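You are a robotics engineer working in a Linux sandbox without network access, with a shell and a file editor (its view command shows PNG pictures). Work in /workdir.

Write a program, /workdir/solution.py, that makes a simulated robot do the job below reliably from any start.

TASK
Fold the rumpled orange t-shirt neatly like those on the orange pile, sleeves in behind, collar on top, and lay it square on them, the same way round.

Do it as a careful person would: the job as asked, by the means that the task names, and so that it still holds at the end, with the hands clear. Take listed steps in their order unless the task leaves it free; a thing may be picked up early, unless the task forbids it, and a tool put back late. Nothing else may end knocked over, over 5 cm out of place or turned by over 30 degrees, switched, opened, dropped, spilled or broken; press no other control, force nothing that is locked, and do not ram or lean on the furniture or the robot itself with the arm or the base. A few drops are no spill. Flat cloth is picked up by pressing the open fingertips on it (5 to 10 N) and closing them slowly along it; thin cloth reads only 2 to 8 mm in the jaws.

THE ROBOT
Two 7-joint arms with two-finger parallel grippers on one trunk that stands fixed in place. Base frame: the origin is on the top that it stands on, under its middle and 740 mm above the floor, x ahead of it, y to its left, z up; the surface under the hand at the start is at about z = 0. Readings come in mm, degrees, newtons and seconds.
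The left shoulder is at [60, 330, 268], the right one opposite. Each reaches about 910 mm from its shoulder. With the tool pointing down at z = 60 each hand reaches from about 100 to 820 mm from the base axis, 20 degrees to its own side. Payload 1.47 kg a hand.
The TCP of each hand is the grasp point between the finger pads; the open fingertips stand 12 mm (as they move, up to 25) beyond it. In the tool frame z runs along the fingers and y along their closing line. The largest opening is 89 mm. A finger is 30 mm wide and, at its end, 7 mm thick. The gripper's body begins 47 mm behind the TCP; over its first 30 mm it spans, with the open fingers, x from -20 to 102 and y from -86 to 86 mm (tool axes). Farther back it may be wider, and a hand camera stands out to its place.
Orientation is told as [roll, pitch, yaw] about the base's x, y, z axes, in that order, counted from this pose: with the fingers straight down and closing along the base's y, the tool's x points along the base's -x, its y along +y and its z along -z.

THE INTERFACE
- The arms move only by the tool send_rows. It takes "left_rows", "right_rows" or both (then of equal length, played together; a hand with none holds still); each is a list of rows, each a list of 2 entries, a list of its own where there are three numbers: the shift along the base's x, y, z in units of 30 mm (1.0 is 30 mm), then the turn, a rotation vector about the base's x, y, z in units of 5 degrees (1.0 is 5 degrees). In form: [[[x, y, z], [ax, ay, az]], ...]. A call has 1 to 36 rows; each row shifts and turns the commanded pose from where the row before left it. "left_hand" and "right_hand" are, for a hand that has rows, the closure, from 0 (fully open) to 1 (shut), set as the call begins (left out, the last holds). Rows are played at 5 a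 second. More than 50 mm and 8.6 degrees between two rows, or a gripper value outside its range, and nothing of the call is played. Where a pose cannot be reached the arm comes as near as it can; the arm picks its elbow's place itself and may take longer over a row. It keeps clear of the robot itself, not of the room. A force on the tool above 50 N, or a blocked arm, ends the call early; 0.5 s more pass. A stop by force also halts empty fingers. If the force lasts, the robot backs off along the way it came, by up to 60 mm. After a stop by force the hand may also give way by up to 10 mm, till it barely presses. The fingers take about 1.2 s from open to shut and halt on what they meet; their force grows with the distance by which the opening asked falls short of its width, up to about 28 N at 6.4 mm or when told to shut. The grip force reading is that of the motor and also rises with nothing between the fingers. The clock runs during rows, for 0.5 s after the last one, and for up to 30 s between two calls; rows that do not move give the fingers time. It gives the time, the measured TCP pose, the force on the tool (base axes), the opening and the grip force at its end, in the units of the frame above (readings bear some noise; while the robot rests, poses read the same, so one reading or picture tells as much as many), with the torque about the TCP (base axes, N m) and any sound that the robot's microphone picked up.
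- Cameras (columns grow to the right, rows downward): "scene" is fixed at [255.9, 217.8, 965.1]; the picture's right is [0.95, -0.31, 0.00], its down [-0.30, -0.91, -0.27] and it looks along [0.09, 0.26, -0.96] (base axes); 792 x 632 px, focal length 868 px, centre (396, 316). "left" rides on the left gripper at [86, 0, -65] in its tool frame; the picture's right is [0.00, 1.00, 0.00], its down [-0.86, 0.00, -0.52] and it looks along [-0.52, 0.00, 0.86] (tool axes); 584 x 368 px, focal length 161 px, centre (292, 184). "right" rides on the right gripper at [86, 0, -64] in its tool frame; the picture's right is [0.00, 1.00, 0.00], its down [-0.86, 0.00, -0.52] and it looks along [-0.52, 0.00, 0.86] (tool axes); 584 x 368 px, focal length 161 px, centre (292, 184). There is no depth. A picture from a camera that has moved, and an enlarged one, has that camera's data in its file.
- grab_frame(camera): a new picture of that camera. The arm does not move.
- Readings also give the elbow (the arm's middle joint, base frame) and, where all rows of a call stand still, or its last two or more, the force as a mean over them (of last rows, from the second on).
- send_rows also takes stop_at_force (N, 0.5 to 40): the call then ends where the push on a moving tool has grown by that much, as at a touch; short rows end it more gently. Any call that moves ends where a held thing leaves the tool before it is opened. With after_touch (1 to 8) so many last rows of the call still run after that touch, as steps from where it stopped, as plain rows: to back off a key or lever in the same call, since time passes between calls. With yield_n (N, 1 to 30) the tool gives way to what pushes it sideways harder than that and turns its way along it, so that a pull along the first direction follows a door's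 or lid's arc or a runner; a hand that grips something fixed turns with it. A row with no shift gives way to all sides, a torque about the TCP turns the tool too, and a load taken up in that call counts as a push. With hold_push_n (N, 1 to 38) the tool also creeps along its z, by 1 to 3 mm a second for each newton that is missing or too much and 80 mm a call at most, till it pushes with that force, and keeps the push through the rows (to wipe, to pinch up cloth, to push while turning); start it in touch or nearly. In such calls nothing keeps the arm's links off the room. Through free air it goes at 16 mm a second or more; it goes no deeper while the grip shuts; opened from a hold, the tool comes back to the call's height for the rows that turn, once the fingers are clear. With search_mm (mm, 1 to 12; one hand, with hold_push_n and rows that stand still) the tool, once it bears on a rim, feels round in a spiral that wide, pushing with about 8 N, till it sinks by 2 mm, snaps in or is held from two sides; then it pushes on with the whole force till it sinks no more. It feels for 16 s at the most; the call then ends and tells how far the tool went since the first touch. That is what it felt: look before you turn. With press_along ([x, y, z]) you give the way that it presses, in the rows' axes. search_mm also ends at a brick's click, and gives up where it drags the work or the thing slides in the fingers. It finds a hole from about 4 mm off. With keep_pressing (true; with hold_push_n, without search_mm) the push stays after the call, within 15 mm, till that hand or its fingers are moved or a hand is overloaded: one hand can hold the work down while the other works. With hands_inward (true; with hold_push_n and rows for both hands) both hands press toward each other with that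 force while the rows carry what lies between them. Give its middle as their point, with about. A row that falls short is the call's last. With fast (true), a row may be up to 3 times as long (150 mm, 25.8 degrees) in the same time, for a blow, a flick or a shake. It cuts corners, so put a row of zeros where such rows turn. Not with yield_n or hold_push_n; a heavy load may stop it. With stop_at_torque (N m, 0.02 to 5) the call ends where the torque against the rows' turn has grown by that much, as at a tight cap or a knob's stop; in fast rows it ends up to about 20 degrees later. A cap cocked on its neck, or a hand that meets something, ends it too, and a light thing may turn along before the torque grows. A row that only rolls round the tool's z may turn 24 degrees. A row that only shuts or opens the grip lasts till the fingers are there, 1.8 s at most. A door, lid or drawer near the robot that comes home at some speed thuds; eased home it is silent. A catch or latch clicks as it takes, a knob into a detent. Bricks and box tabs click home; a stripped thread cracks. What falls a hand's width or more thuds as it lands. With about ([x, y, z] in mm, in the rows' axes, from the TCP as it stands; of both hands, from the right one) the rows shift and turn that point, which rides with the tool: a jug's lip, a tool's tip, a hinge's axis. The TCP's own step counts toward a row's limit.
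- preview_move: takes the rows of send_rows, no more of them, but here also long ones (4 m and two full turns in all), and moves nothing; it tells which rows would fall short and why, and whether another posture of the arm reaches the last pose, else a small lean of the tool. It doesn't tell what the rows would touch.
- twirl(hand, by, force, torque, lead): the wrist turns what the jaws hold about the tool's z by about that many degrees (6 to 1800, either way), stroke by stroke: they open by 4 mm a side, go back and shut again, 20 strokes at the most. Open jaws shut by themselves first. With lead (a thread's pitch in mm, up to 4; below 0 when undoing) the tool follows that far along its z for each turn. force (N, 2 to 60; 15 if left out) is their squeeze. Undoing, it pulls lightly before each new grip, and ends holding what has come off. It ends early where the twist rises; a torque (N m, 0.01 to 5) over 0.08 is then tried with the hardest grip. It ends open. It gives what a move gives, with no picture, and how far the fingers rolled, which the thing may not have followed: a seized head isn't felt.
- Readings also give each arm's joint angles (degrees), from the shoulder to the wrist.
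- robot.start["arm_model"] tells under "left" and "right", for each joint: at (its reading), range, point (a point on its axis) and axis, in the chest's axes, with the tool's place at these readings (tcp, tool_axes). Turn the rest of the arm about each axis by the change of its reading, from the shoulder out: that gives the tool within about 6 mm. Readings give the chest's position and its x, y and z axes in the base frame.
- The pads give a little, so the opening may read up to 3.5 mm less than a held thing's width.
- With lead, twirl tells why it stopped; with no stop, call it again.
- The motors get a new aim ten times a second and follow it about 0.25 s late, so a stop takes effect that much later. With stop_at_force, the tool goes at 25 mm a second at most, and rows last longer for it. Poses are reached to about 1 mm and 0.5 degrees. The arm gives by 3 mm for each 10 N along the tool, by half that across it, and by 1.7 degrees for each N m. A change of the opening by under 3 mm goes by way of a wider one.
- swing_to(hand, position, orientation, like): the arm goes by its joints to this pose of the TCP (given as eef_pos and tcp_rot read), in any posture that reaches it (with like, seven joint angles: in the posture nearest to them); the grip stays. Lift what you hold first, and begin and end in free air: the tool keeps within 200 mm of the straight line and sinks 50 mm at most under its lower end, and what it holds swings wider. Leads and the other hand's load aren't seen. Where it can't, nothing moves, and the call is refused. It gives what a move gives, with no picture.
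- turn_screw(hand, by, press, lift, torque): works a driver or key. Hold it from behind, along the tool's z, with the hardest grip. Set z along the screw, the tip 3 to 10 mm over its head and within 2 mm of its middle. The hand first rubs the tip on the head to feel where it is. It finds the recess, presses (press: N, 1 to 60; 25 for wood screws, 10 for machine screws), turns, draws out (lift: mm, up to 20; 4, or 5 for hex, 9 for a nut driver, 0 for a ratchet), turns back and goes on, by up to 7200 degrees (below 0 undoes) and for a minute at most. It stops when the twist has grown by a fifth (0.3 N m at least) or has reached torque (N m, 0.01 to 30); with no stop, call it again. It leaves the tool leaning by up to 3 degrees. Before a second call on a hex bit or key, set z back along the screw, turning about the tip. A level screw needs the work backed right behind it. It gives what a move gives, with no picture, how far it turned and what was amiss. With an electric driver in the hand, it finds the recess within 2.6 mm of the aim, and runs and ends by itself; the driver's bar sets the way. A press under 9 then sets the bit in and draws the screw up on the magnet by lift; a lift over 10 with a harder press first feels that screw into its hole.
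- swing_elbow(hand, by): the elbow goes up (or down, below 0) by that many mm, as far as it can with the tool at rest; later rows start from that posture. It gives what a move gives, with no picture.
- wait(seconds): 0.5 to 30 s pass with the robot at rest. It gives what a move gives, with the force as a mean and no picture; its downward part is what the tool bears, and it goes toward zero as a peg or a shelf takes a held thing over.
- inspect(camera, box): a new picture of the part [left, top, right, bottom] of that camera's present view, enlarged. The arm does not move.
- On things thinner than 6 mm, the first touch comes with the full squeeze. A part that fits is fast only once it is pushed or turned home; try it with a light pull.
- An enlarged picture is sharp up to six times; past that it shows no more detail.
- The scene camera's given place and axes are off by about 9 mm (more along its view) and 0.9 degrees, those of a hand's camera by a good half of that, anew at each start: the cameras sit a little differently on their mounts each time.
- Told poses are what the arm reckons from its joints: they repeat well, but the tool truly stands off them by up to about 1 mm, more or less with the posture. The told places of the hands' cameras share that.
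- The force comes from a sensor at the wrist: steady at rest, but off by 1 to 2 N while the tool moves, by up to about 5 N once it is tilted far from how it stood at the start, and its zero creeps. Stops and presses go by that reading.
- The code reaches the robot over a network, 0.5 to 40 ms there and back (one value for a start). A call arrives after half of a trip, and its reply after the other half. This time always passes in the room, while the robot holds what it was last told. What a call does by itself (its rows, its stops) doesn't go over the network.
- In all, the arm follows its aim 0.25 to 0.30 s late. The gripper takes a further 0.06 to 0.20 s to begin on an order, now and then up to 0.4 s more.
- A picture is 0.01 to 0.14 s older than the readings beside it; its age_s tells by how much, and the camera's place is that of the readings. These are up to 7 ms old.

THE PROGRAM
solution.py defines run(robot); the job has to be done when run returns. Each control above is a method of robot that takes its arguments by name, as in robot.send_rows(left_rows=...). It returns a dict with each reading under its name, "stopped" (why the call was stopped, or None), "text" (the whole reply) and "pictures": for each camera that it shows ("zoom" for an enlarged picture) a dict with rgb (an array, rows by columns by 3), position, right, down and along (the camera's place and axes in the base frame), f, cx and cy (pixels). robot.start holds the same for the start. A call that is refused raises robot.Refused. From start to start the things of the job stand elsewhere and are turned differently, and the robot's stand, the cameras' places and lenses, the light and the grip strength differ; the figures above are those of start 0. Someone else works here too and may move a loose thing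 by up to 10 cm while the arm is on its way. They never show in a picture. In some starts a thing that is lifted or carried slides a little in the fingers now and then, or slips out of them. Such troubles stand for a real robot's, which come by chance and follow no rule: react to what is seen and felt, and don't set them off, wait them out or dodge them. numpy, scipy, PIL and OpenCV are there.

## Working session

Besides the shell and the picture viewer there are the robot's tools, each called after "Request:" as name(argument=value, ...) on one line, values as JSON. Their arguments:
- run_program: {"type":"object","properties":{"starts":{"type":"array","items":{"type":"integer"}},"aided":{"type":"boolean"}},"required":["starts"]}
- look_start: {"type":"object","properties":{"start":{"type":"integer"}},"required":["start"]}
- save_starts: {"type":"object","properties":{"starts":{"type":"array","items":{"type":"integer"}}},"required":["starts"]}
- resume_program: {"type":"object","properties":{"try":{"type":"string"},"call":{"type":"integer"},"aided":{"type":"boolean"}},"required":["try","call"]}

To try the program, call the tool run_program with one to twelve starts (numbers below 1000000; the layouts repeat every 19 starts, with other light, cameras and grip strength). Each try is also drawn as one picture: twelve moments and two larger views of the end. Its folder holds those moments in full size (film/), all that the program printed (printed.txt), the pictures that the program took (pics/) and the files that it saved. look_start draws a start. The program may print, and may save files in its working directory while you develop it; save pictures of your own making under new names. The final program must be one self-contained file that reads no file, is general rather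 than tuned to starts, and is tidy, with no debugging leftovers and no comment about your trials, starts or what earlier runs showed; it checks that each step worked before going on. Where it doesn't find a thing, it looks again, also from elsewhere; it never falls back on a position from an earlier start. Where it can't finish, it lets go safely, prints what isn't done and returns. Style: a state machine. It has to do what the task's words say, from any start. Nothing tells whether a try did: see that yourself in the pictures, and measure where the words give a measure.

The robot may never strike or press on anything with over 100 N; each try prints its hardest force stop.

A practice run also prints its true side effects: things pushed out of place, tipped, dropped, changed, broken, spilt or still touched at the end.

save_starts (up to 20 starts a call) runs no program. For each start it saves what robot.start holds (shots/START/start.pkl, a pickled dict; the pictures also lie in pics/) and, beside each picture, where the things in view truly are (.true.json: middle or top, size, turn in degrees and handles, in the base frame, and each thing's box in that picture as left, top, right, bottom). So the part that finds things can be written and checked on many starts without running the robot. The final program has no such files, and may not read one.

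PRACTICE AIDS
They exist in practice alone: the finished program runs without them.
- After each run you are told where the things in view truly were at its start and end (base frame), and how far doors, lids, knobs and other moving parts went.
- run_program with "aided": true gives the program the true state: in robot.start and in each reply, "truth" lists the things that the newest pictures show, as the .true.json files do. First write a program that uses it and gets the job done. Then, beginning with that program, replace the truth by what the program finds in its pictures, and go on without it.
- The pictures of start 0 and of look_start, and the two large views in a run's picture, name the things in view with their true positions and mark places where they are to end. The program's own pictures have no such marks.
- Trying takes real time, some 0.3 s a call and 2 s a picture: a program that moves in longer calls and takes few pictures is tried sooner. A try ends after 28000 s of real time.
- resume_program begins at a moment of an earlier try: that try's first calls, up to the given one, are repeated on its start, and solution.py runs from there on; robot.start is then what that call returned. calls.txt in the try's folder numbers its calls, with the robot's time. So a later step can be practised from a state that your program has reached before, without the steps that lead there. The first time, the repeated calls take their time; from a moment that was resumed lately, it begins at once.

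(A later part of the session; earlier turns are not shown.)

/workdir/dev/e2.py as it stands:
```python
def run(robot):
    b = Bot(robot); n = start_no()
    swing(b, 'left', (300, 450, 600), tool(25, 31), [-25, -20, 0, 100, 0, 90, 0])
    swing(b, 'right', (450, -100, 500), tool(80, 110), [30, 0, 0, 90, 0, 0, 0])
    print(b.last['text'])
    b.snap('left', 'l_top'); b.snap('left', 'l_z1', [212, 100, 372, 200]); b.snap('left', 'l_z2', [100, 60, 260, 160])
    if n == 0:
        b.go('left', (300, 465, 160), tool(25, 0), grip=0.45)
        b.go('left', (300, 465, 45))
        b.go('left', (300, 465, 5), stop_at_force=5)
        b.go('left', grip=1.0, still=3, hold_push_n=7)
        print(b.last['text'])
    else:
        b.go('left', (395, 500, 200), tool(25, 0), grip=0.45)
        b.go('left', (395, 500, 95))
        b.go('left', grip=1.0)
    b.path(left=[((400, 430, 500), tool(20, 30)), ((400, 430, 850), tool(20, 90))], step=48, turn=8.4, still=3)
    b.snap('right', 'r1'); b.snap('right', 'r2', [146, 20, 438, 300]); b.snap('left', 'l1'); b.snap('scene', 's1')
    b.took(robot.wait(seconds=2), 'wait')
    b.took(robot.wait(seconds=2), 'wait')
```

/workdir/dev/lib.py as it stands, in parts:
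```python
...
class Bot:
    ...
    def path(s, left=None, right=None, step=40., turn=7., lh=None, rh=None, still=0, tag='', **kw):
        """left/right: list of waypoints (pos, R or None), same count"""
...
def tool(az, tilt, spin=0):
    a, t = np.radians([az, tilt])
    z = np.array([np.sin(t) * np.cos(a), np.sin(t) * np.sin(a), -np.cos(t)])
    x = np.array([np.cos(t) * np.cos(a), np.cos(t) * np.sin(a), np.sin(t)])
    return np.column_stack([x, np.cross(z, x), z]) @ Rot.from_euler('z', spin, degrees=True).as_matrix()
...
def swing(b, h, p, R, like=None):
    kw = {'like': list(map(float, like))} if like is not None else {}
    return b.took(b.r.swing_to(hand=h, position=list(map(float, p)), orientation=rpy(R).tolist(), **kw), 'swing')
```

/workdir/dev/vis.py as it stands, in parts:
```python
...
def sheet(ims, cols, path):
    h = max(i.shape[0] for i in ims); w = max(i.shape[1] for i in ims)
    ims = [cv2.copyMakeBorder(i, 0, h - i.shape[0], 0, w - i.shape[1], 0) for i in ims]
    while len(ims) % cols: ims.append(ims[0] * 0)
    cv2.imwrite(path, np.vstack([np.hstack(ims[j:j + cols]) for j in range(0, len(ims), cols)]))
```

Request:
run_program(starts=[0,1], aided=true)

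```text
start 0: the program crashed; ended at 4 s after 2 calls; force stops 0; side effects: none; picture: runs/004_start0/film.png
truly, at the start (base frame, mm): orange t-shirt middle [392.0, 481.0, 35.0], its own corners (two of the hem, then the upper outer ends) [[397.0, 562.0, 2.0], [415.0, 486.0, 1.0], [294.0, 464.0, 1.0], [465.0, 542.0, 3.0]], the middle of its top edge [339.0, 390.0, 2.0], 17% lying open; folded orange t-shirt middle [322.0, 55.0, 40.0], turned 77.0 degrees; folded orange t-shirt middle [312.0, 58.0, 19.0], turned 74.0 degrees; shirt board middle [316.0, 54.0, 5.0], turned 76.0 degrees; red terry cloth middle [223.0, 747.0, 20.0], its own corners [[233.0, 721.0, 3.0], [119.0, 722.0, 3.0], [110.0, 750.0, 3.0], [306.0, 680.0, 3.0]], 26% lying open
truly, at the end (base frame, mm): orange t-shirt middle [392.0, 481.0, 35.0], its own corners (two of the hem, then the upper outer ends) [[397.0, 562.0, 2.0], [415.0, 486.0, 1.0], [294.0, 464.0, 1.0], [465.0, 542.0, 3.0]], the middle of its top edge [339.0, 390.0, 2.0], 17% lying open; folded orange t-shirt middle [322.0, 55.0, 40.0], turned 77.0 degrees; folded orange t-shirt middle [312.0, 58.0, 19.0], turned 74.0 degrees; shirt board middle [316.0, 54.0, 5.0], turned 76.0 degrees
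[2s real, clock 3.6] swing stop=None
      left [300.3, 449.3, 599.8] [0.4, 31.0, -154.8] F [-0.2, 0.1, 0.2] w 88.7 0.0 q [-30, -44, 0, 100, 3, 93, -3]
      right [462.5, 5.2, 345.7] [-0.1, 0.0, 0.0] F [0.1, 0.1, 0.1] w 88.7 0.1 q [30, 10, 11, 86, -2, 84, -139]
       {'centre': [392.0, 481.0, 35.0], 'own_corners': [[397.0, 562.0, 2.0], [415.0, 486.0, 1.0], [294.0, 464.0, 1.0], [465.0, 542.0, 3.0]], 'neck': [339.0, 390.0, 2.0], 'lies_open': 0.17, 'top_z': 128.0}
Traceback (most recent call last):
  File "solution.py", line 79, in run
    swing(b, 'right', (450, -100, 500), tool(80, 110), [30, 0, 0, 90, 0, 0, 0])
    ~~~~~^^^^^^^^^^^^^^^^^^^^^^^^^^^^^^^^^^^^^^^^^^^^^^^^^^^^^^^^^^^^^^^^^^^^^^
  File "solution.py", line 75, in swing
    return b.took(b.r.swing_to(hand=h, position=list(map(float, p)), orientation=rpy(R).tolist(), **kw), 'swing')
                  ~~~~~~~~~~~~^^^^^^^^^^^^^^^^^^^^^^^^^^^^^^^^^^^^^^^^^^^^^^^^^^^^^^^^^^^^^^^^^^^^^^^^^
Refused: it found no way there; nothing moved

start 1: the program crashed; ended at 4 s after 2 calls; force stops 0; side effects: none; picture: runs/004_start1/film.png
truly, at the start (base frame, mm): orange t-shirt middle [392.0, 481.0, 35.0], its own corners (two of the hem, then the upper outer ends) [[397.0, 562.0, 2.0], [415.0, 486.0, 1.0], [294.0, 464.0, 1.0], [465.0, 542.0, 3.0]], the middle of its top edge [339.0, 390.0, 2.0], 17% lying open; folded orange t-shirt middle [346.0, -26.0, 40.0], turned 114.0 degrees; folded orange t-shirt middle [338.0, -35.0, 19.0], turned 111.0 degrees; shirt board middle [342.0, -30.0, 5.0], turned 113.0 degrees
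truly, at the end (base frame, mm): orange t-shirt middle [392.0, 481.0, 35.0], its own corners (two of the hem, then the upper outer ends) [[397.0, 562.0, 2.0], [415.0, 486.0, 1.0], [294.0, 464.0, 1.0], [465.0, 542.0, 3.0]], the middle of its top edge [339.0, 390.0, 2.0], 17% lying open; folded orange t-shirt middle [346.0, -26.0, 40.0], turned 114.0 degrees; folded orange t-shirt middle [338.0, -35.0, 19.0], turned 111.0 degrees; shirt board middle [342.0, -30.0, 5.0], turned 113.0 degrees
[3s real, clock 4.0] swing stop=None
      left [299.6, 450.3, 600.4] [0.3, 31.1, -154.7] F [0.0, -0.4, -0.5] w 88.9 0.0 q [-30, -44, 0, 100, 3, 93, -3]
      right [455.2, 76.5, 278.3] [0.1, 0.1, 0.0] F [0.2, -0.1, 0.2] w 88.9 0.1 q [41, 18, 6, 86, -2, 76, -133]
       {'centre': [392.0, 481.0, 35.0], 'own_corners': [[397.0, 562.0, 2.0], [415.0, 486.0, 1.0], [294.0, 464.0, 1.0], [465.0, 542.0, 3.0]], 'neck': [339.0, 390.0, 2.0], 'lies_open': 0.17, 'top_z': 128.0}
Traceback (most recent call last):
  File "solution.py", line 79, in run
    swing(b, 'right', (450, -100, 500), tool(80, 110), [30, 0, 0, 90, 0, 0, 0])
    ~~~~~^^^^^^^^^^^^^^^^^^^^^^^^^^^^^^^^^^^^^^^^^^^^^^^^^^^^^^^^^^^^^^^^^^^^^^
  File "solution.py", line 75, in swing
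    return b.took(b.r.swing_to(hand=h, position=list(map(float, p)), orientation=rpy(R).tolist(), **kw), 'swing')
                  ~~~~~~~~~~~~^^^^^^^^^^^^^^^^^^^^^^^^^^^^^^^^^^^^^^^^^^^^^^^^^^^^^^^^^^^^^^^^^^^^^^^^^
Refused: it found no way there; nothing moved
```

```bash
cd /workdir/runs; ls -lt --time-style=full-iso */printed.txt */solution.py| head; for d in $(ls -d 00[45]*); do cut -c1-260 $d/printed.txt; done
```

```text
-rw-r--r-- 1 agent agent 1416 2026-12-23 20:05:51.298491901 +0000 004_start1/printed.txt
-rw-r--r-- 1 agent agent 1415 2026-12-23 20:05:49.534099372 +0000 004_start0/printed.txt
-rw-r--r-- 1 agent agent 5330 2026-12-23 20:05:47.689840144 +0000 004_start1/solution.py
-rw-r--r-- 1 agent agent 5330 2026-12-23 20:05:46.671040716 +0000 004_start0/solution.py
-rw-r--r-- 1 agent agent 7125 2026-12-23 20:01:52.918066977 +0000 003_start0/printed.txt
-rw-r--r-- 1 agent agent 4152 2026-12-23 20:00:29.474118316 +0000 003_start0/solution.py
[2s real, clock 3.6] swing stop=None
      left [300.3, 449.3, 599.8] [0.4, 31.0, -154.8] F [-0.2, 0.1, 0.2] w 88.7 0.0 q [-30, -44, 0, 100, 3, 93, -3]
      right [462.5, 5.2, 345.7] [-0.1, 0.0, 0.0] F [0.1, 0.1, 0.1] w 88.7 0.1 q [30, 10, 11, 86, -2, 84, -139]
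       {'centre': [392.0, 481.0, 35.0], 'own_corners': [[397.0, 562.0, 2.0], [415.0, 486.0, 1.0], [294.0, 464.0, 1.0], [465.0, 542.0, 3.0]], 'neck': [339.0, 390.0, 2.0], 'lies_open': 0.17, 'top_z': 128.0}
Traceback (most recent call last):
  File "solution.py", line 79, in run
    swing(b, 'right', (450, -100, 500), tool(80, 110), [30, 0, 0, 90, 0, 0, 0])
    ~~~~~^^^^^^^^^^^^^^^^^^^^^^^^^^^^^^^^^^^^^^^^^^^^^^^^^^^^^^^^^^^^^^^^^^^^^^
  File "solution.py", line 75, in swing
    return b.took(b.r.swing_to(hand=h, position=list(map(float, p)), orientation=rpy(R).tolist(), **kw), 'swing')
                  ~~~~~~~~~~~~^^^^^^^^^^^^^^^^^^^^^^^^^^^^^^^^^^^^^^^^^^^^^^^^^^^^^^^^^^^^^^^^^^^^^^^^^
Refused: it found no way there; nothing moved
[3s real, clock 4.0] swing stop=None
      left [299.6, 450.3, 600.4] [0.3, 31.1, -154.7] F [0.0, -0.4, -0.5] w 88.9 0.0 q [-30, -44, 0, 100, 3, 93, -3]
      right [455.2, 76.5, 278.3] [0.1, 0.1, 0.0] F [0.2, -0.1, 0.2] w 88.9 0.1 q [41, 18, 6, 86, -2, 76, -133]
       {'centre': [392.0, 481.0, 35.0], 'own_corners': [[397.0, 562.0, 2.0], [415.0, 486.0, 1.0], [294.0, 464.0, 1.0], [465.0, 542.0, 3.0]], 'neck': [339.0, 390.0, 2.0], 'lies_open': 0.17, 'top_z': 128.0}
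Traceback (most recent call last):
  File "solution.py", line 79, in run
    swing(b, 'right', (450, -100, 500), tool(80, 110), [30, 0, 0, 90, 0, 0, 0])
    ~~~~~^^^^^^^^^^^^^^^^^^^^^^^^^^^^^^^^^^^^^^^^^^^^^^^^^^^^^^^^^^^^^^^^^^^^^^
  File "solution.py", line 75, in swing
    return b.took(b.r.swing_to(hand=h, position=list(map(float, p)), orientation=rpy(R).tolist(), **kw), 'swing')
                  ~~~~~~~~~~~~^^^^^^^^^^^^^^^^^^^^^^^^^^^^^^^^^^^^^^^^^^^^^^^^^^^^^^^^^^^^^^^^^^^^^^^^^
Refused: it found no way there; nothing moved
```

```bash
cd /workdir/dev; python3 - <<'EOF'
s=open('e2.py').read()
s=s.replace("swing(b, 'right', (450, -100, 500), tool(80, 110), [30, 0, 0, 90, 0, 0, 0])","b.path(right=[((450, -50, 400), tool(110, 0)), ((450, -100, 450), tool(50, 0)), ((450, -100, 500), tool(50, 60)), ((450, -100, 550), tool(70, 115))])")
open('e2.py','w').write(s)
EOF
cat lib.py e2.py > ../solution.py
```

```text
(no output)
```

Request:
run_program(starts=[0,1], aided=true)

```text
start 0: the program ran to its end; ended at 31 s after 17 calls; force stops 0; side effects: none; picture: runs/005_start0/film.png
truly, at the start (base frame, mm): orange t-shirt middle [392.0, 481.0, 35.0], its own corners (two of the hem, then the upper outer ends) [[397.0, 562.0, 2.0], [415.0, 486.0, 1.0], [294.0, 464.0, 1.0], [465.0, 542.0, 3.0]], the middle of its top edge [339.0, 390.0, 2.0], 17% lying open; folded orange t-shirt middle [322.0, 55.0, 40.0], turned 77.0 degrees; folded orange t-shirt middle [312.0, 58.0, 19.0], turned 74.0 degrees; shirt board middle [316.0, 54.0, 5.0], turned 76.0 degrees; red terry cloth middle [223.0, 747.0, 20.0], its own corners [[233.0, 721.0, 3.0], [119.0, 722.0, 3.0], [110.0, 750.0, 3.0], [306.0, 680.0, 3.0]], 26% lying open
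truly, at the end (base frame, mm): orange t-shirt middle [392.0, 481.0, 35.0], its own corners (two of the hem, then the upper outer ends) [[397.0, 562.0, 2.0], [415.0, 486.0, 1.0], [294.0, 464.0, 1.0], [465.0, 542.0, 3.0]], the middle of its top edge [339.0, 390.0, 2.0], 17% lying open
m so far: 60 N
stops so far: 3
[18s real, clock 26.1]  stop=None
      left [399.4, 430.2, 850.6] [41.6, 90.0, -118.4] F [-1.5, -0.5, 1.2] w 0.0 22.8 q [-36, -40, 9, 97, 17, 33, -9]
      right [449.8, -100.8, 551.6] [-179.5, 65.2, 70.3] F [0.1, 0.2, 0.3] w 88.7 0.1 q [118, -97, -48, 145, 43, -18, -108]
       {'centre': [392.0, 481.0, 35.0], 'own_corners': [[397.0, 562.0, 2.0], [415.0, 486.0, 1.0], [294.0, 464.0, 1.0], [465.0, 542.0, 3.0]], 'neck': [339.0, 390.0, 2.0], 'lies_open': 0.17, 'top_z': 128.0}
[19s real] snap r1 (368, 584, 3) 161.4 292.0 184.0
       {'centre': [392.0, 481.0, 35.0], 'own_corners': [[397.0, 562.0, 2.0], [415.0, 486.0, 1.0], [294.0, 464.0, 1.0], [465.0, 542.0, 3.0]], 'neck': [339.0, 390.0, 2.0], 'lies_open': 0.17, 'top_z': 128.0}
[19s real] snap r2 (368, 584, 3) 212.2 292.0 215.5
       {'centre': [392.0, 481.0, 35.0], 'own_corners': [[397.0, 562.0, 2.0], [415.0, 486.0, 1.0], [294.0, 464.0, 1.0], [465.0, 542.0, 3.0]], 'neck': [339.0, 390.0, 2.0], 'lies_open': 0.17, 'top_z': 128.0}
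[19s real] snap l1 (368, 584, 3) 161.4 292.0 184.0
       {'centre': [392.0, 481.0, 35.0], 'own_corners': [[397.0, 562.0, 2.0], [415.0, 486.0, 1.0], [294.0, 464.0, 1.0], [465.0, 542.0, 3.0]], 'neck': [339.0, 390.0, 2.0], 'lies_open': 0.17, 'top_z': 128.0}
[20s real] snap s1 (632, 792, 3) 868.2 396.0 316.0
       {'centre': [392.0, 481.0, 35.0], 'own_corners': [[397.0, 562.0, 2.0], [415.0, 486.0, 1.0], [294.0, 464.0, 1.0], [465.0, 542.0, 3.0]], 'neck': [339.0, 390.0, 2.0], 'lies_open': 0.17, 'top_z': 128.0}
[21s real, clock 28.7] wait stop=None
      left [399.5, 430.3, 850.6] [32.9, 90.0, -127.1] F [-1.7, -0.3, 1.1] w 0.0 23.0 q [-36, -40, 9, 97, 17, 33, -9]
      right [449.8, -100.8, 551.5] [-179.5, 65.2, 70.3] F [0.1, 0.2, 0.2] w 88.7 0.1 q [118, -97, -48, 145, 43, -18, -108]
       {'centre': [392.0, 481.0, 35.0], 'own_corners': [[397.0, 562.0, 2.0], [415.0, 486.0, 1.0], [294.0, 464.0, 1.0], [465.0, 542.0, 3.0]], 'neck': [339.0, 390.0, 2.0], 'lies_open': 0.17, 'top_z': 128.0}
[23s real, clock 31.2] wait stop=None
      left [399.5, 430.3, 850.6] [33.0, 90.0, -126.9] F [-1.7, -0.4, 1.0] w 0.0 23.0 q [-36, -40, 9, 97, 17, 33, -9]
      right [449.8, -100.8, 551.5] [-179.5, 65.2, 70.3] F [0.1, 0.2, 0.3] w 88.7 0.1 q [118, -97, -48, 145, 43, -18, -108]
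       {'centre': [392.0, 481.0, 35.0], 'own_corners': [[397.0, 562.0, 2.0], [415.0, 486.0, 1.0], [294.0, 464.0, 1.0], [465.0, 542.0, 3.0]], 'neck': [339.0, 390.0, 2.0], 'lies_open': 0.17, 'top_z': 128.0}

start 1: the program ran to its end; ended at 29 s after 16 calls; force stops 0; side effects: shirt is still touched; picture: runs/005_start1/film.png
truly, at the start (base frame, mm): orange t-shirt middle [392.0, 481.0, 35.0], its own corners (two of the hem, then the upper outer ends) [[397.0, 562.0, 2.0], [415.0, 486.0, 1.0], [294.0, 464.0, 1.0], [465.0, 542.0, 3.0]], the middle of its top edge [339.0, 390.0, 2.0], 17% lying open; folded orange t-shirt middle [346.0, -26.0, 40.0], turned 114.0 degrees; folded orange t-shirt middle [338.0, -35.0, 19.0], turned 111.0 degrees; shirt board middle [342.0, -30.0, 5.0], turned 113.0 degrees
truly, at the end (base frame, mm): orange t-shirt middle [443.0, 444.0, 704.0], its own corners (two of the hem, then the upper outer ends) [[395.0, 476.0, 617.0], [430.0, 455.0, 608.0], [444.0, 409.0, 549.0], [447.0, 510.0, 603.0]], the middle of its top edge [489.0, 389.0, 626.0], 12% lying open
left [400.2, 430.1, 849.7] [109.7, 90.0, -50.2] F [0.2, -0.1, -1.0] w 3.9 22.0 q [-27, -39, 5, 98, 5, 32, -1]
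      right [449.7, -99.9, 551.4] [-180.0, 64.8, 70.0] F [0.5, 0.9, -0.9] w 88.9 0.0 q [116, -96, -52, 148, 23, -16, -90]
       {'centre': [443.0, 445.0, 704.0], 'own_corners': [[394.0, 476.0, 617.0], [429.0, 456.0, 608.0], [442.0, 410.0, 549.0], [446.0, 511.0, 603.0]], 'neck': [487.0, 389.0, 626.0], 'lies_open': 0.12, 'top_z': 866.0}
[49s real] snap r1 (368, 584, 3) 161.4 292.0 184.0
       {'centre': [443.0, 445.0, 704.0], 'own_corners': [[394.0, 476.0, 617.0], [429.0, 456.0, 608.0], [441.0, 410.0, 549.0], [446.0, 511.0, 604.0]], 'neck': [487.0, 390.0, 626.0], 'lies_open': 0.12, 'top_z': 866.0}
[50s real] snap r2 (368, 584, 3) 212.2 292.0 215.5
       {'centre': [443.0, 445.0, 704.0], 'own_corners': [[394.0, 476.0, 617.0], [429.0, 456.0, 608.0], [441.0, 411.0, 549.0], [446.0, 512.0, 604.0]], 'neck': [487.0, 390.0, 626.0], 'lies_open': 0.12, 'top_z': 866.0}
[51s real] snap l1 (368, 584, 3) 161.4 292.0 184.0
       {'centre': [443.0, 445.0, 704.0], 'own_corners': [[394.0, 476.0, 617.0], [429.0, 456.0, 608.0], [441.0, 411.0, 549.0], [446.0, 512.0, 604.0]], 'neck': [488.0, 390.0, 626.0], 'lies_open': 0.12, 'top_z': 866.0}
[52s real] snap s1 (632, 792, 3) 868.2 396.0 316.0
       {'centre': [443.0, 445.0, 704.0], 'own_corners': [[394.0, 476.0, 617.0], [429.0, 456.0, 608.0], [441.0, 411.0, 549.0], [446.0, 512.0, 604.0]], 'neck': [488.0, 390.0, 626.0], 'lies_open': 0.12, 'top_z': 866.0}
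[61s real, clock 26.8] wait stop=None
      left [400.3, 430.1, 849.6] [100.2, 90.0, -59.6] F [0.3, -0.1, -1.1] w 3.9 22.0 q [-27, -39, 5, 97, 5, 32, -1]
      right [449.7, -99.9, 551.4] [-180.0, 64.8, 69.9] F [0.5, 0.8, -0.9] w 88.9 0.0 q [116, -96, -52, 148, 23, -16, -90]
       {'centre': [443.0, 445.0, 704.0], 'own_corners': [[395.0, 476.0, 617.0], [430.0, 455.0, 608.0], [444.0, 409.0, 549.0], [447.0, 511.0, 603.0]], 'neck': [489.0, 389.0, 626.0], 'lies_open': 0.12, 'top_z': 866.0}
[70s real, clock 29.3] wait stop=None
      left [400.3, 430.1, 849.6] [100.2, 90.0, -59.7] F [0.3, -0.1, -1.1] w 3.9 22.2 q [-27, -39, 5, 97, 5, 32, -1]
      right [449.7, -99.9, 551.4] [-180.0, 64.8, 69.9] F [0.4, 1.0, -0.9] w 88.9 0.0 q [116, -96, -52, 148, 23, -16, -90]
       {'centre': [443.0, 444.0, 704.0], 'own_corners': [[395.0, 476.0, 617.0], [430.0, 455.0, 608.0], [444.0, 409.0, 549.0], [447.0, 510.0, 603.0]], 'neck': [489.0, 389.0, 626.0], 'lies_open': 0.12, 'top_z': 866.0}
```

```bash
cd /workdir/runs; for d in $(ls -d 005*); do cut -c1-230 $d/printed.txt | grep -v "^ *right"; done
```

```text
[2s real, clock 3.6] swing stop=None
      left [300.3, 449.3, 599.8] [0.4, 31.0, -154.8] F [-0.2, 0.1, 0.2] w 88.7 0.0 q [-30, -44, 0, 100, 3, 93, -3]
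       {'centre': [392.0, 481.0, 35.0], 'own_corners': [[397.0, 562.0, 2.0], [415.0, 486.0, 1.0], [294.0, 464.0, 1.0], [465.0, 542.0, 3.0]], 'neck': [339.0, 390.0, 2.0], 'lies_open': 0.17, 'top_z': 128.0}
[7s real, clock 12.2]  stop=None
      left [299.5, 449.8, 599.7] [0.0, 31.3, -155.0] F [-0.6, 0.1, 0.4] w 88.7 0.0 q [-30, -44, 0, 100, 2, 93, -3]
       {'centre': [392.0, 481.0, 35.0], 'own_corners': [[397.0, 562.0, 2.0], [415.0, 486.0, 1.0], [294.0, 464.0, 1.0], [465.0, 542.0, 3.0]], 'neck': [339.0, 390.0, 2.0], 'lies_open': 0.17, 'top_z': 128.0}
[7s real, clock 13.2]  stop=None
      left [299.3, 449.9, 599.7] [0.0, 31.3, -155.0] F [-0.6, 0.1, 0.2] w 88.7 0.0 q [-30, -44, 0, 100, 2, 93, -3]
       {'centre': [392.0, 481.0, 35.0], 'own_corners': [[397.0, 562.0, 2.0], [415.0, 486.0, 1.0], [294.0, 464.0, 1.0], [465.0, 542.0, 3.0]], 'neck': [339.0, 390.0, 2.0], 'lies_open': 0.17, 'top_z': 128.0}
clock: 13.2
left_eef_pos: [299.3, 449.9, 599.7]
left_tcp_rot: [0.0, 31.3, -155.0]
left_contact_force: [-0.6, 0.1, 0.2]
left_torque: [-0.02, -0.06, -0.03]
left_gripper_width: 88.7
left_finger_force: 0.0
left_joint angles: [-29.5, -44.0, 0.4, 100.0, 2.5, 92.8, -3.3]
left_elbow: [-84.1, 247.9, 514.8]
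chest position: [-0.2, 0.2, 268.0]
chest axes: [[1.0, 0.0, 0.0], [0.0, 1.0, 0.0], [0.0, 0.0, 1.0]]
[8s real] snap l_top (368, 584, 3) 161.4 292.0 184.0
       {'centre': [392.0, 481.0, 35.0], 'own_corners': [[397.0, 562.0, 2.0], [415.0, 486.0, 1.0], [294.0, 464.0, 1.0], [465.0, 542.0, 3.0]], 'neck': [339.0, 390.0, 2.0], 'lies_open': 0.17, 'top_z': 128.0}
[9s real] snap l_z1 (368, 584, 3) 589.2 292.0 308.1
       {'centre': [392.0, 481.0, 35.0], 'own_corners': [[397.0, 562.0, 2.0], [415.0, 486.0, 1.0], [294.0, 464.0, 1.0], [465.0, 542.0, 3.0]], 'neck': [339.0, 390.0, 2.0], 'lies_open': 0.17, 'top_z': 128.0}
[9s real] snap l_z2 (368, 584, 3) 589.2 700.8 454.1
       {'centre': [392.0, 481.0, 35.0], 'own_corners': [[397.0, 562.0, 2.0], [415.0, 486.0, 1.0], [294.0, 464.0, 1.0], [465.0, 542.0, 3.0]], 'neck': [339.0, 390.0, 2.0], 'lies_open': 0.17, 'top_z': 128.0}
[10s real, clock 15.0]  stop=stopped in row 7 (left hand): the arm was blocked; the commanded pose is now the measured one
      left [301.3, 457.5, 390.2] [0.0, 16.0, -155.0] F [-0.4, 0.0, 0.4] w 48.8 0.2 q [-30, -52, 1, 135, 2, 81, -4]
       {'centre': [392.0, 481.0, 35.0], 'own_corners': [[397.0, 562.0, 2.0], [415.0, 486.0, 1.0], [294.0, 464.0, 1.0], [465.0, 542.0, 3.0]], 'neck': [339.0, 390.0, 2.0], 'lies_open': 0.17, 'top_z': 128.0}
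clock: 15.0
left_eef_pos: [301.3, 457.5, 390.2]
left_tcp_rot: [0.0, 16.0, -155.0]
left_contact_force: [-0.4, 0.0, 0.4]
left_torque: [0.0, -0.05, 0.0]
left_gripper_width: 48.8
left_finger_force: 0.2
left_joint angles: [-29.9, -52.1, 0.6, 135.3, 1.7, 80.8, -4.5]
left_elbow: [-111.8, 230.0, 488.9]
left joints allow a turn about the tool's z of: [260.0, -260.0]
the left forearm leant on something, up to 37 N
chest position: [-0.2, 0.2, 268.0]
chest axes: [[1.0, 0.0, 0.0], [0.0, 1.0, 0.0], [0.0, 0.0, 1.0]]
stops so far: 1
stopped in row 7 (left hand): the arm was blocked; the commanded pose is now the measured one
[11s real, clock 16.7]  stop=stopped in row 2 (left hand): the arm was blocked (forearm on something outside); the commanded pose is now the measured one
      left [302.2, 457.6, 384.9] [0.0, 16.0, -155.0] F [-0.3, 0.1, -0.1] w 48.8 0.0 q [-36, -52, 4, 136, 6, 80, -9]
       {'centre': [392.0, 481.0, 35.0], 'own_corners': [[397.0, 562.0, 2.0], [415.0, 486.0, 1.0], [294.0, 464.0, 1.0], [465.0, 542.0, 3.0]], 'neck': [339.0, 390.0, 2.0], 'lies_open': 0.17, 'top_z': 128.0}
clock: 16.7
left_eef_pos: [302.2, 457.6, 384.9]
left_tcp_rot: [0.0, 16.0, -155.0]
left_contact_force: [-0.3, 0.1, -0.1]
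left_torque: [-0.01, -0.04, 0.0]
left_gripper_width: 48.8
left_finger_force: 0.0
left_joint angles: [-36.3, -52.5, 4.0, 136.3, 5.5, 80.3, -8.6]
left_elbow: [-99.1, 207.9, 487.9]
left joints allow a turn about the tool's z of: [260.0, -260.0]
the left forearm leant on something, up to 48 N
chest position: [-0.2, 0.2, 268.0]
chest axes: [[1.0, 0.0, 0.0], [0.0, 1.0, 0.0], [0.0, 0.0, 1.0]]
hardest press of base, trunk or arm so far: 44 N
stops so far: 2
stopped in row 2 (left hand): the arm was blocked (forearm on something outside); the commanded pose is now the measured one
[13s real, clock 20.2]  stop=stopped in row 2 (left hand): the arm was blocked (forearm on something outside); the commanded pose is now the measured one
      left [302.8, 458.4, 343.9] [0.0, 16.0, -155.1] F [-0.4, 0.3, 0.1] w 48.8 0.1 q [-39, -55, 6, 144, 8, 75, -11]
       {'centre': [392.0, 481.0, 35.0], 'own_corners': [[397.0, 562.0, 2.0], [415.0, 486.0, 1.0], [294.0, 464.0, 1.0], [465.0, 542.0, 3.0]], 'neck': [339.0, 390.0, 2.0], 'lies_open': 0.17, 'top_z': 128.0}
clock: 20.2
left_eef_pos: [302.8, 458.4, 343.9]
left_tcp_rot: [0.0, 16.0, -155.1]
left_contact_force: [-0.4, 0.3, 0.1]
left_torque: [-0.03, -0.05, -0.01]
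left_gripper_width: 48.8
left_finger_force: 0.1
left_joint angles: [-38.9, -54.9, 6.0, 144.1, 7.8, 75.0, -10.9]
left_elbow: [-100.1, 193.9, 479.0]
left joints allow a turn about the tool's z of: [260.0, -260.0]
the left forearm leant on something, up to 60 N
chest position: [-0.2, 0.2, 268.0]
chest axes: [[1.0, 0.0, 0.0], [0.0, 1.0, 0.0], [0.0, 0.0, 1.0]]
hardest press of base, trunk or arm so far: 60 N
stops so far: 3
stopped in row 2 (left hand): the arm was blocked (forearm on something outside); the commanded pose is now the measured one
[15s real, clock 22.4]  stop=None
      left [305.3, 459.0, 334.7] [0.0, 16.0, -155.1] F [-0.3, 0.1, 0.3] w 0.0 22.4 q [-39, -55, 6, 146, 8, 73, -11]
       {'centre': [392.0, 481.0, 35.0], 'own_corners': [[397.0, 562.0, 2.0], [415.0, 486.0, 1.0], [294.0, 464.0, 1.0], [465.0, 542.0, 3.0]], 'neck': [339.0, 390.0, 2.0], 'lies_open': 0.17, 'top_z': 128.0}
clock: 22.4
left_eef_pos: [305.3, 459.0, 334.7]
left_tcp_rot: [0.0, 16.0, -155.1]
left_contact_force: [-0.3, 0.1, 0.3]
left_mean force: [-0.2, 0.12, 0.21]
left_torque: [-0.02, -0.04, 0.0]
left_gripper_width: 0.0
left_finger_force: 22.4
left_joint angles: [-38.7, -54.8, 6.2, 145.6, 8.0, 73.4, -10.8]
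left_elbow: [-100.1, 195.0, 479.2]
left joints allow a turn about the tool's z of: [260.0, -260.0]
chest position: [-0.2, 0.2, 268.0]
chest axes: [[1.0, 0.0, 0.0], [0.0, 1.0, 0.0], [0.0, 0.0, 1.0]]
hardest press of base, trunk or arm so far: 60 N
stops so far: 3
[18s real, clock 26.1]  stop=None
      left [399.4, 430.2, 850.6] [41.6, 90.0, -118.4] F [-1.5, -0.5, 1.2] w 0.0 22.8 q [-36, -40, 9, 97, 17, 33, -9]
       {'centre': [392.0, 481.0, 35.0], 'own_corners': [[397.0, 562.0, 2.0], [415.0, 486.0, 1.0], [294.0, 464.0, 1.0], [465.0, 542.0, 3.0]], 'neck': [339.0, 390.0, 2.0], 'lies_open': 0.17, 'top_z': 128.0}
[19s real] snap r1 (368, 584, 3) 161.4 292.0 184.0
       {'centre': [392.0, 481.0, 35.0], 'own_corners': [[397.0, 562.0, 2.0], [415.0, 486.0, 1.0], [294.0, 464.0, 1.0], [465.0, 542.0, 3.0]], 'neck': [339.0, 390.0, 2.0], 'lies_open': 0.17, 'top_z': 128.0}
[19s real] snap r2 (368, 584, 3) 212.2 292.0 215.5
       {'centre': [392.0, 481.0, 35.0], 'own_corners': [[397.0, 562.0, 2.0], [415.0, 486.0, 1.0], [294.0, 464.0, 1.0], [465.0, 542.0, 3.0]], 'neck': [339.0, 390.0, 2.0], 'lies_open': 0.17, 'top_z': 128.0}
[19s real] snap l1 (368, 584, 3) 161.4 292.0 184.0
       {'centre': [392.0, 481.0, 35.0], 'own_corners': [[397.0, 562.0, 2.0], [415.0, 486.0, 1.0], [294.0, 464.0, 1.0], [465.0, 542.0, 3.0]], 'neck': [339.0, 390.0, 2.0], 'lies_open': 0.17, 'top_z': 128.0}
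[20s real] snap s1 (632, 792, 3) 868.2 396.0 316.0
       {'centre': [392.0, 481.0, 35.0], 'own_corners': [[397.0, 562.0, 2.0], [415.0, 486.0, 1.0], [294.0, 464.0, 1.0], [465.0, 542.0, 3.0]], 'neck': [339.0, 390.0, 2.0], 'lies_open': 0.17, 'top_z': 128.0}
[21s real, clock 28.7] wait stop=None
      left [399.5, 430.3, 850.6] [32.9, 90.0, -127.1] F [-1.7, -0.3, 1.1] w 0.0 23.0 q [-36, -40, 9, 97, 17, 33, -9]
       {'centre': [392.0, 481.0, 35.0], 'own_corners': [[397.0, 562.0, 2.0], [415.0, 486.0, 1.0], [294.0, 464.0, 1.0], [465.0, 542.0, 3.0]], 'neck': [339.0, 390.0, 2.0], 'lies_open': 0.17, 'top_z': 128.0}
[23s real, clock 31.2] wait stop=None
      left [399.5, 430.3, 850.6] [33.0, 90.0, -126.9] F [-1.7, -0.4, 1.0] w 0.0 23.0 q [-36, -40, 9, 97, 17, 33, -9]
       {'centre': [392.0, 481.0, 35.0], 'own_corners': [[397.0, 562.0, 2.0], [415.0, 486.0, 1.0], [294.0, 464.0, 1.0], [465.0, 542.0, 3.0]], 'neck': [339.0, 390.0, 2.0], 'lies_open': 0.17, 'top_z': 128.0}
[2s real, clock 4.0] swing stop=None
      left [300.1, 449.9, 600.5] [0.4, 30.9, -154.9] F [0.0, -0.2, -0.4] w 88.9 0.0 q [-30, -44, 0, 99, 3, 93, -3]
       {'centre': [392.0, 481.0, 35.0], 'own_corners': [[397.0, 562.0, 2.0], [415.0, 486.0, 1.0], [294.0, 464.0, 1.0], [465.0, 542.0, 3.0]], 'neck': [339.0, 390.0, 2.0], 'lies_open': 0.17, 'top_z': 128.0}
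[6s real, clock 11.9]  stop=None
      left [300.3, 449.8, 600.1] [0.0, 31.2, -155.0] F [-0.4, 0.0, -0.2] w 88.9 0.2 q [-30, -44, 0, 100, 2, 93, -3]
       {'centre': [392.0, 481.0, 35.0], 'own_corners': [[397.0, 562.0, 2.0], [415.0, 486.0, 1.0], [294.0, 464.0, 1.0], [465.0, 542.0, 3.0]], 'neck': [339.0, 390.0, 2.0], 'lies_open': 0.17, 'top_z': 128.0}
[7s real, clock 12.9]  stop=None
      left [300.2, 449.9, 600.1] [-0.1, 31.2, -155.0] F [-0.4, 0.1, -0.3] w 88.9 0.2 q [-30, -44, 0, 100, 2, 93, -3]
       {'centre': [392.0, 481.0, 35.0], 'own_corners': [[397.0, 562.0, 2.0], [415.0, 486.0, 1.0], [294.0, 464.0, 1.0], [465.0, 542.0, 3.0]], 'neck': [339.0, 390.0, 2.0], 'lies_open': 0.17, 'top_z': 128.0}
clock: 12.9
left_eef_pos: [300.2, 449.9, 600.1]
left_tcp_rot: [-0.1, 31.2, -155.0]
left_contact_force: [-0.4, 0.1, -0.3]
left_torque: [0.0, -0.08, -0.02]
left_gripper_width: 88.9
left_finger_force: 0.2
left_joint angles: [-29.5, -43.8, 0.5, 99.7, 2.4, 92.9, -3.3]
left_elbow: [-83.1, 247.9, 515.8]
chest position: [0.2, -0.1, 268.2]
chest axes: [[1.0, 0.0, 0.0], [0.0, 1.0, 0.0], [0.0, 0.0, 1.0]]
[8s real] snap l_top (368, 584, 3) 161.4 292.0 184.0
       {'centre': [392.0, 481.0, 35.0], 'own_corners': [[397.0, 562.0, 2.0], [415.0, 486.0, 1.0], [294.0, 464.0, 1.0], [465.0, 542.0, 3.0]], 'neck': [339.0, 390.0, 2.0], 'lies_open': 0.17, 'top_z': 128.0}
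[8s real] snap l_z1 (368, 584, 3) 589.2 292.0 308.1
       {'centre': [392.0, 481.0, 35.0], 'own_corners': [[397.0, 562.0, 2.0], [415.0, 486.0, 1.0], [294.0, 464.0, 1.0], [465.0, 542.0, 3.0]], 'neck': [339.0, 390.0, 2.0], 'lies_open': 0.17, 'top_z': 128.0}
[8s real] snap l_z2 (368, 584, 3) 589.2 700.8 454.1
       {'centre': [392.0, 481.0, 35.0], 'own_corners': [[397.0, 562.0, 2.0], [415.0, 486.0, 1.0], [294.0, 464.0, 1.0], [465.0, 542.0, 3.0]], 'neck': [339.0, 390.0, 2.0], 'lies_open': 0.17, 'top_z': 128.0}
[10s real, clock 15.7]  stop=None
      left [394.9, 500.4, 199.1] [0.3, -0.4, -155.0] F [0.2, 0.1, 0.1] w 48.9 0.0 q [-29, -16, 2, 138, 1, 58, -3]
       {'centre': [392.0, 481.0, 35.0], 'own_corners': [[397.0, 562.0, 2.0], [415.0, 486.0, 1.0], [294.0, 464.0, 1.0], [465.0, 542.0, 3.0]], 'neck': [339.0, 390.0, 2.0], 'lies_open': 0.17, 'top_z': 128.0}
[15s real, clock 16.9]  stop=None
      left [394.8, 500.2, 95.7] [0.3, -0.3, -155.0] F [0.2, -0.3, -0.1] w 48.9 0.0 q [-29, -5, 2, 146, 1, 38, -3]
       {'centre': [393.0, 482.0, 31.0], 'own_corners': [[397.0, 562.0, 2.0], [415.0, 486.0, 1.0], [294.0, 464.0, 1.0], [465.0, 542.0, 3.0]], 'neck': [339.0, 390.0, 2.0], 'lies_open': 0.17, 'top_z': 103.0}
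[27s real, clock 19.6]  stop=None
      left [394.7, 500.1, 95.5] [0.3, -0.3, -155.0] F [0.1, 0.1, -0.3] w 3.9 21.6 q [-29, -5, 2, 147, 1, 38, -3]
       {'centre': [392.0, 481.0, 31.0], 'own_corners': [[397.0, 562.0, 2.0], [415.0, 486.0, 1.0], [294.0, 464.0, 1.0], [465.0, 542.0, 3.0]], 'neck': [339.0, 390.0, 2.0], 'lies_open': 0.17, 'top_z': 105.0}
[48s real, clock 24.2]  stop=None
      left [400.2, 430.1, 849.7] [109.7, 90.0, -50.2] F [0.2, -0.1, -1.0] w 3.9 22.0 q [-27, -39, 5, 98, 5, 32, -1]
       {'centre': [443.0, 445.0, 704.0], 'own_corners': [[394.0, 476.0, 617.0], [429.0, 456.0, 608.0], [442.0, 410.0, 549.0], [446.0, 511.0, 603.0]], 'neck': [487.0, 389.0, 626.0], 'lies_open': 0.12, 'top_z': 866.0}
[49s real] snap r1 (368, 584, 3) 161.4 292.0 184.0
       {'centre': [443.0, 445.0, 704.0], 'own_corners': [[394.0, 476.0, 617.0], [429.0, 456.0, 608.0], [441.0, 410.0, 549.0], [446.0, 511.0, 604.0]], 'neck': [487.0, 390.0, 626.0], 'lies_open': 0.12, 'top_z': 866.0}
[50s real] snap r2 (368, 584, 3) 212.2 292.0 215.5
       {'centre': [443.0, 445.0, 704.0], 'own_corners': [[394.0, 476.0, 617.0], [429.0, 456.0, 608.0], [441.0, 411.0, 549.0], [446.0, 512.0, 604.0]], 'neck': [487.0, 390.0, 626.0], 'lies_open': 0.12, 'top_z': 866.0}
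[51s real] snap l1 (368, 584, 3) 161.4 292.0 184.0
       {'centre': [443.0, 445.0, 704.0], 'own_corners': [[394.0, 476.0, 617.0], [429.0, 456.0, 608.0], [441.0, 411.0, 549.0], [446.0, 512.0, 604.0]], 'neck': [488.0, 390.0, 626.0], 'lies_open': 0.12, 'top_z': 866.0}
[52s real] snap s1 (632, 792, 3) 868.2 396.0 316.0
       {'centre': [443.0, 445.0, 704.0], 'own_corners': [[394.0, 476.0, 617.0], [429.0, 456.0, 608.0], [441.0, 411.0, 549.0], [446.0, 512.0, 604.0]], 'neck': [488.0, 390.0, 626.0], 'lies_open': 0.12, 'top_z': 866.0}
[61s real, clock 26.8] wait stop=None
      left [400.3, 430.1, 849.6] [100.2, 90.0, -59.6] F [0.3, -0.1, -1.1] w 3.9 22.0 q [-27, -39, 5, 97, 5, 32, -1]
       {'centre': [443.0, 445.0, 704.0], 'own_corners': [[395.0, 476.0, 617.0], [430.0, 455.0, 608.0], [444.0, 409.0, 549.0], [447.0, 511.0, 603.0]], 'neck': [489.0, 389.0, 626.0], 'lies_open': 0.12, 'top_z': 866.0}
[70s real, clock 29.3] wait stop=None
      left [400.3, 430.1, 849.6] [100.2, 90.0, -59.7] F [0.3, -0.1, -1.1] w 3.9 22.2 q [-27, -39, 5, 97, 5, 32, -1]
       {'centre': [443.0, 444.0, 704.0], 'own_corners': [[395.0, 476.0, 617.0], [430.0, 455.0, 608.0], [444.0, 409.0, 549.0], [447.0, 510.0, 603.0]], 'neck': [489.0, 389.0, 626.0], 'lies_open': 0.12, 'top_z': 866.0}
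```

```bash
cd /workdir/dev; python3 -c "
from vis import *
d='../runs/005_start1/'
sheet([cv2.imread(d+n+'.jpg') for n in ('l_top','l_z1','r1','r2','l1')]+[cv2.resize(cv2.imread(d+'s1.jpg'),(461,368))],2,'../pics/b.jpg')
"; grep -A1 "clock 12.9\|clock 24.2" ../runs/005_start1/printed.txt | cut -c1-200;  grep "right \[" ../runs/005_start1/printed.txt | cut -c1-200 | head -3
```

```text
[7s real, clock 12.9]  stop=None
      left [300.2, 449.9, 600.1] [-0.1, 31.2, -155.0] F [-0.4, 0.1, -0.3] w 88.9 0.2 q [-30, -44, 0, 100, 2, 93, -3]
--
[48s real, clock 24.2]  stop=None
      left [400.2, 430.1, 849.7] [109.7, 90.0, -50.2] F [0.2, -0.1, -1.0] w 3.9 22.0 q [-27, -39, 5, 98, 5, 32, -1]
      right [455.2, 76.5, 278.3] [0.1, 0.1, 0.0] F [0.1, -0.1, 0.2] w 88.9 0.1 q [41, 18, 6, 86, -2, 76, -133]
      right [449.4, -99.7, 539.8] [-172.3, 76.8, 73.4] F [0.3, 0.8, -0.8] w 88.9 0.0 q [103, -79, -48, 147, 33, -13, -82]
      right [449.8, -99.5, 551.1] [179.9, 64.8, 69.9] F [0.3, 1.0, -0.8] w 88.9 0.1 q [116, -96, -52, 148, 23, -16, -90]
```

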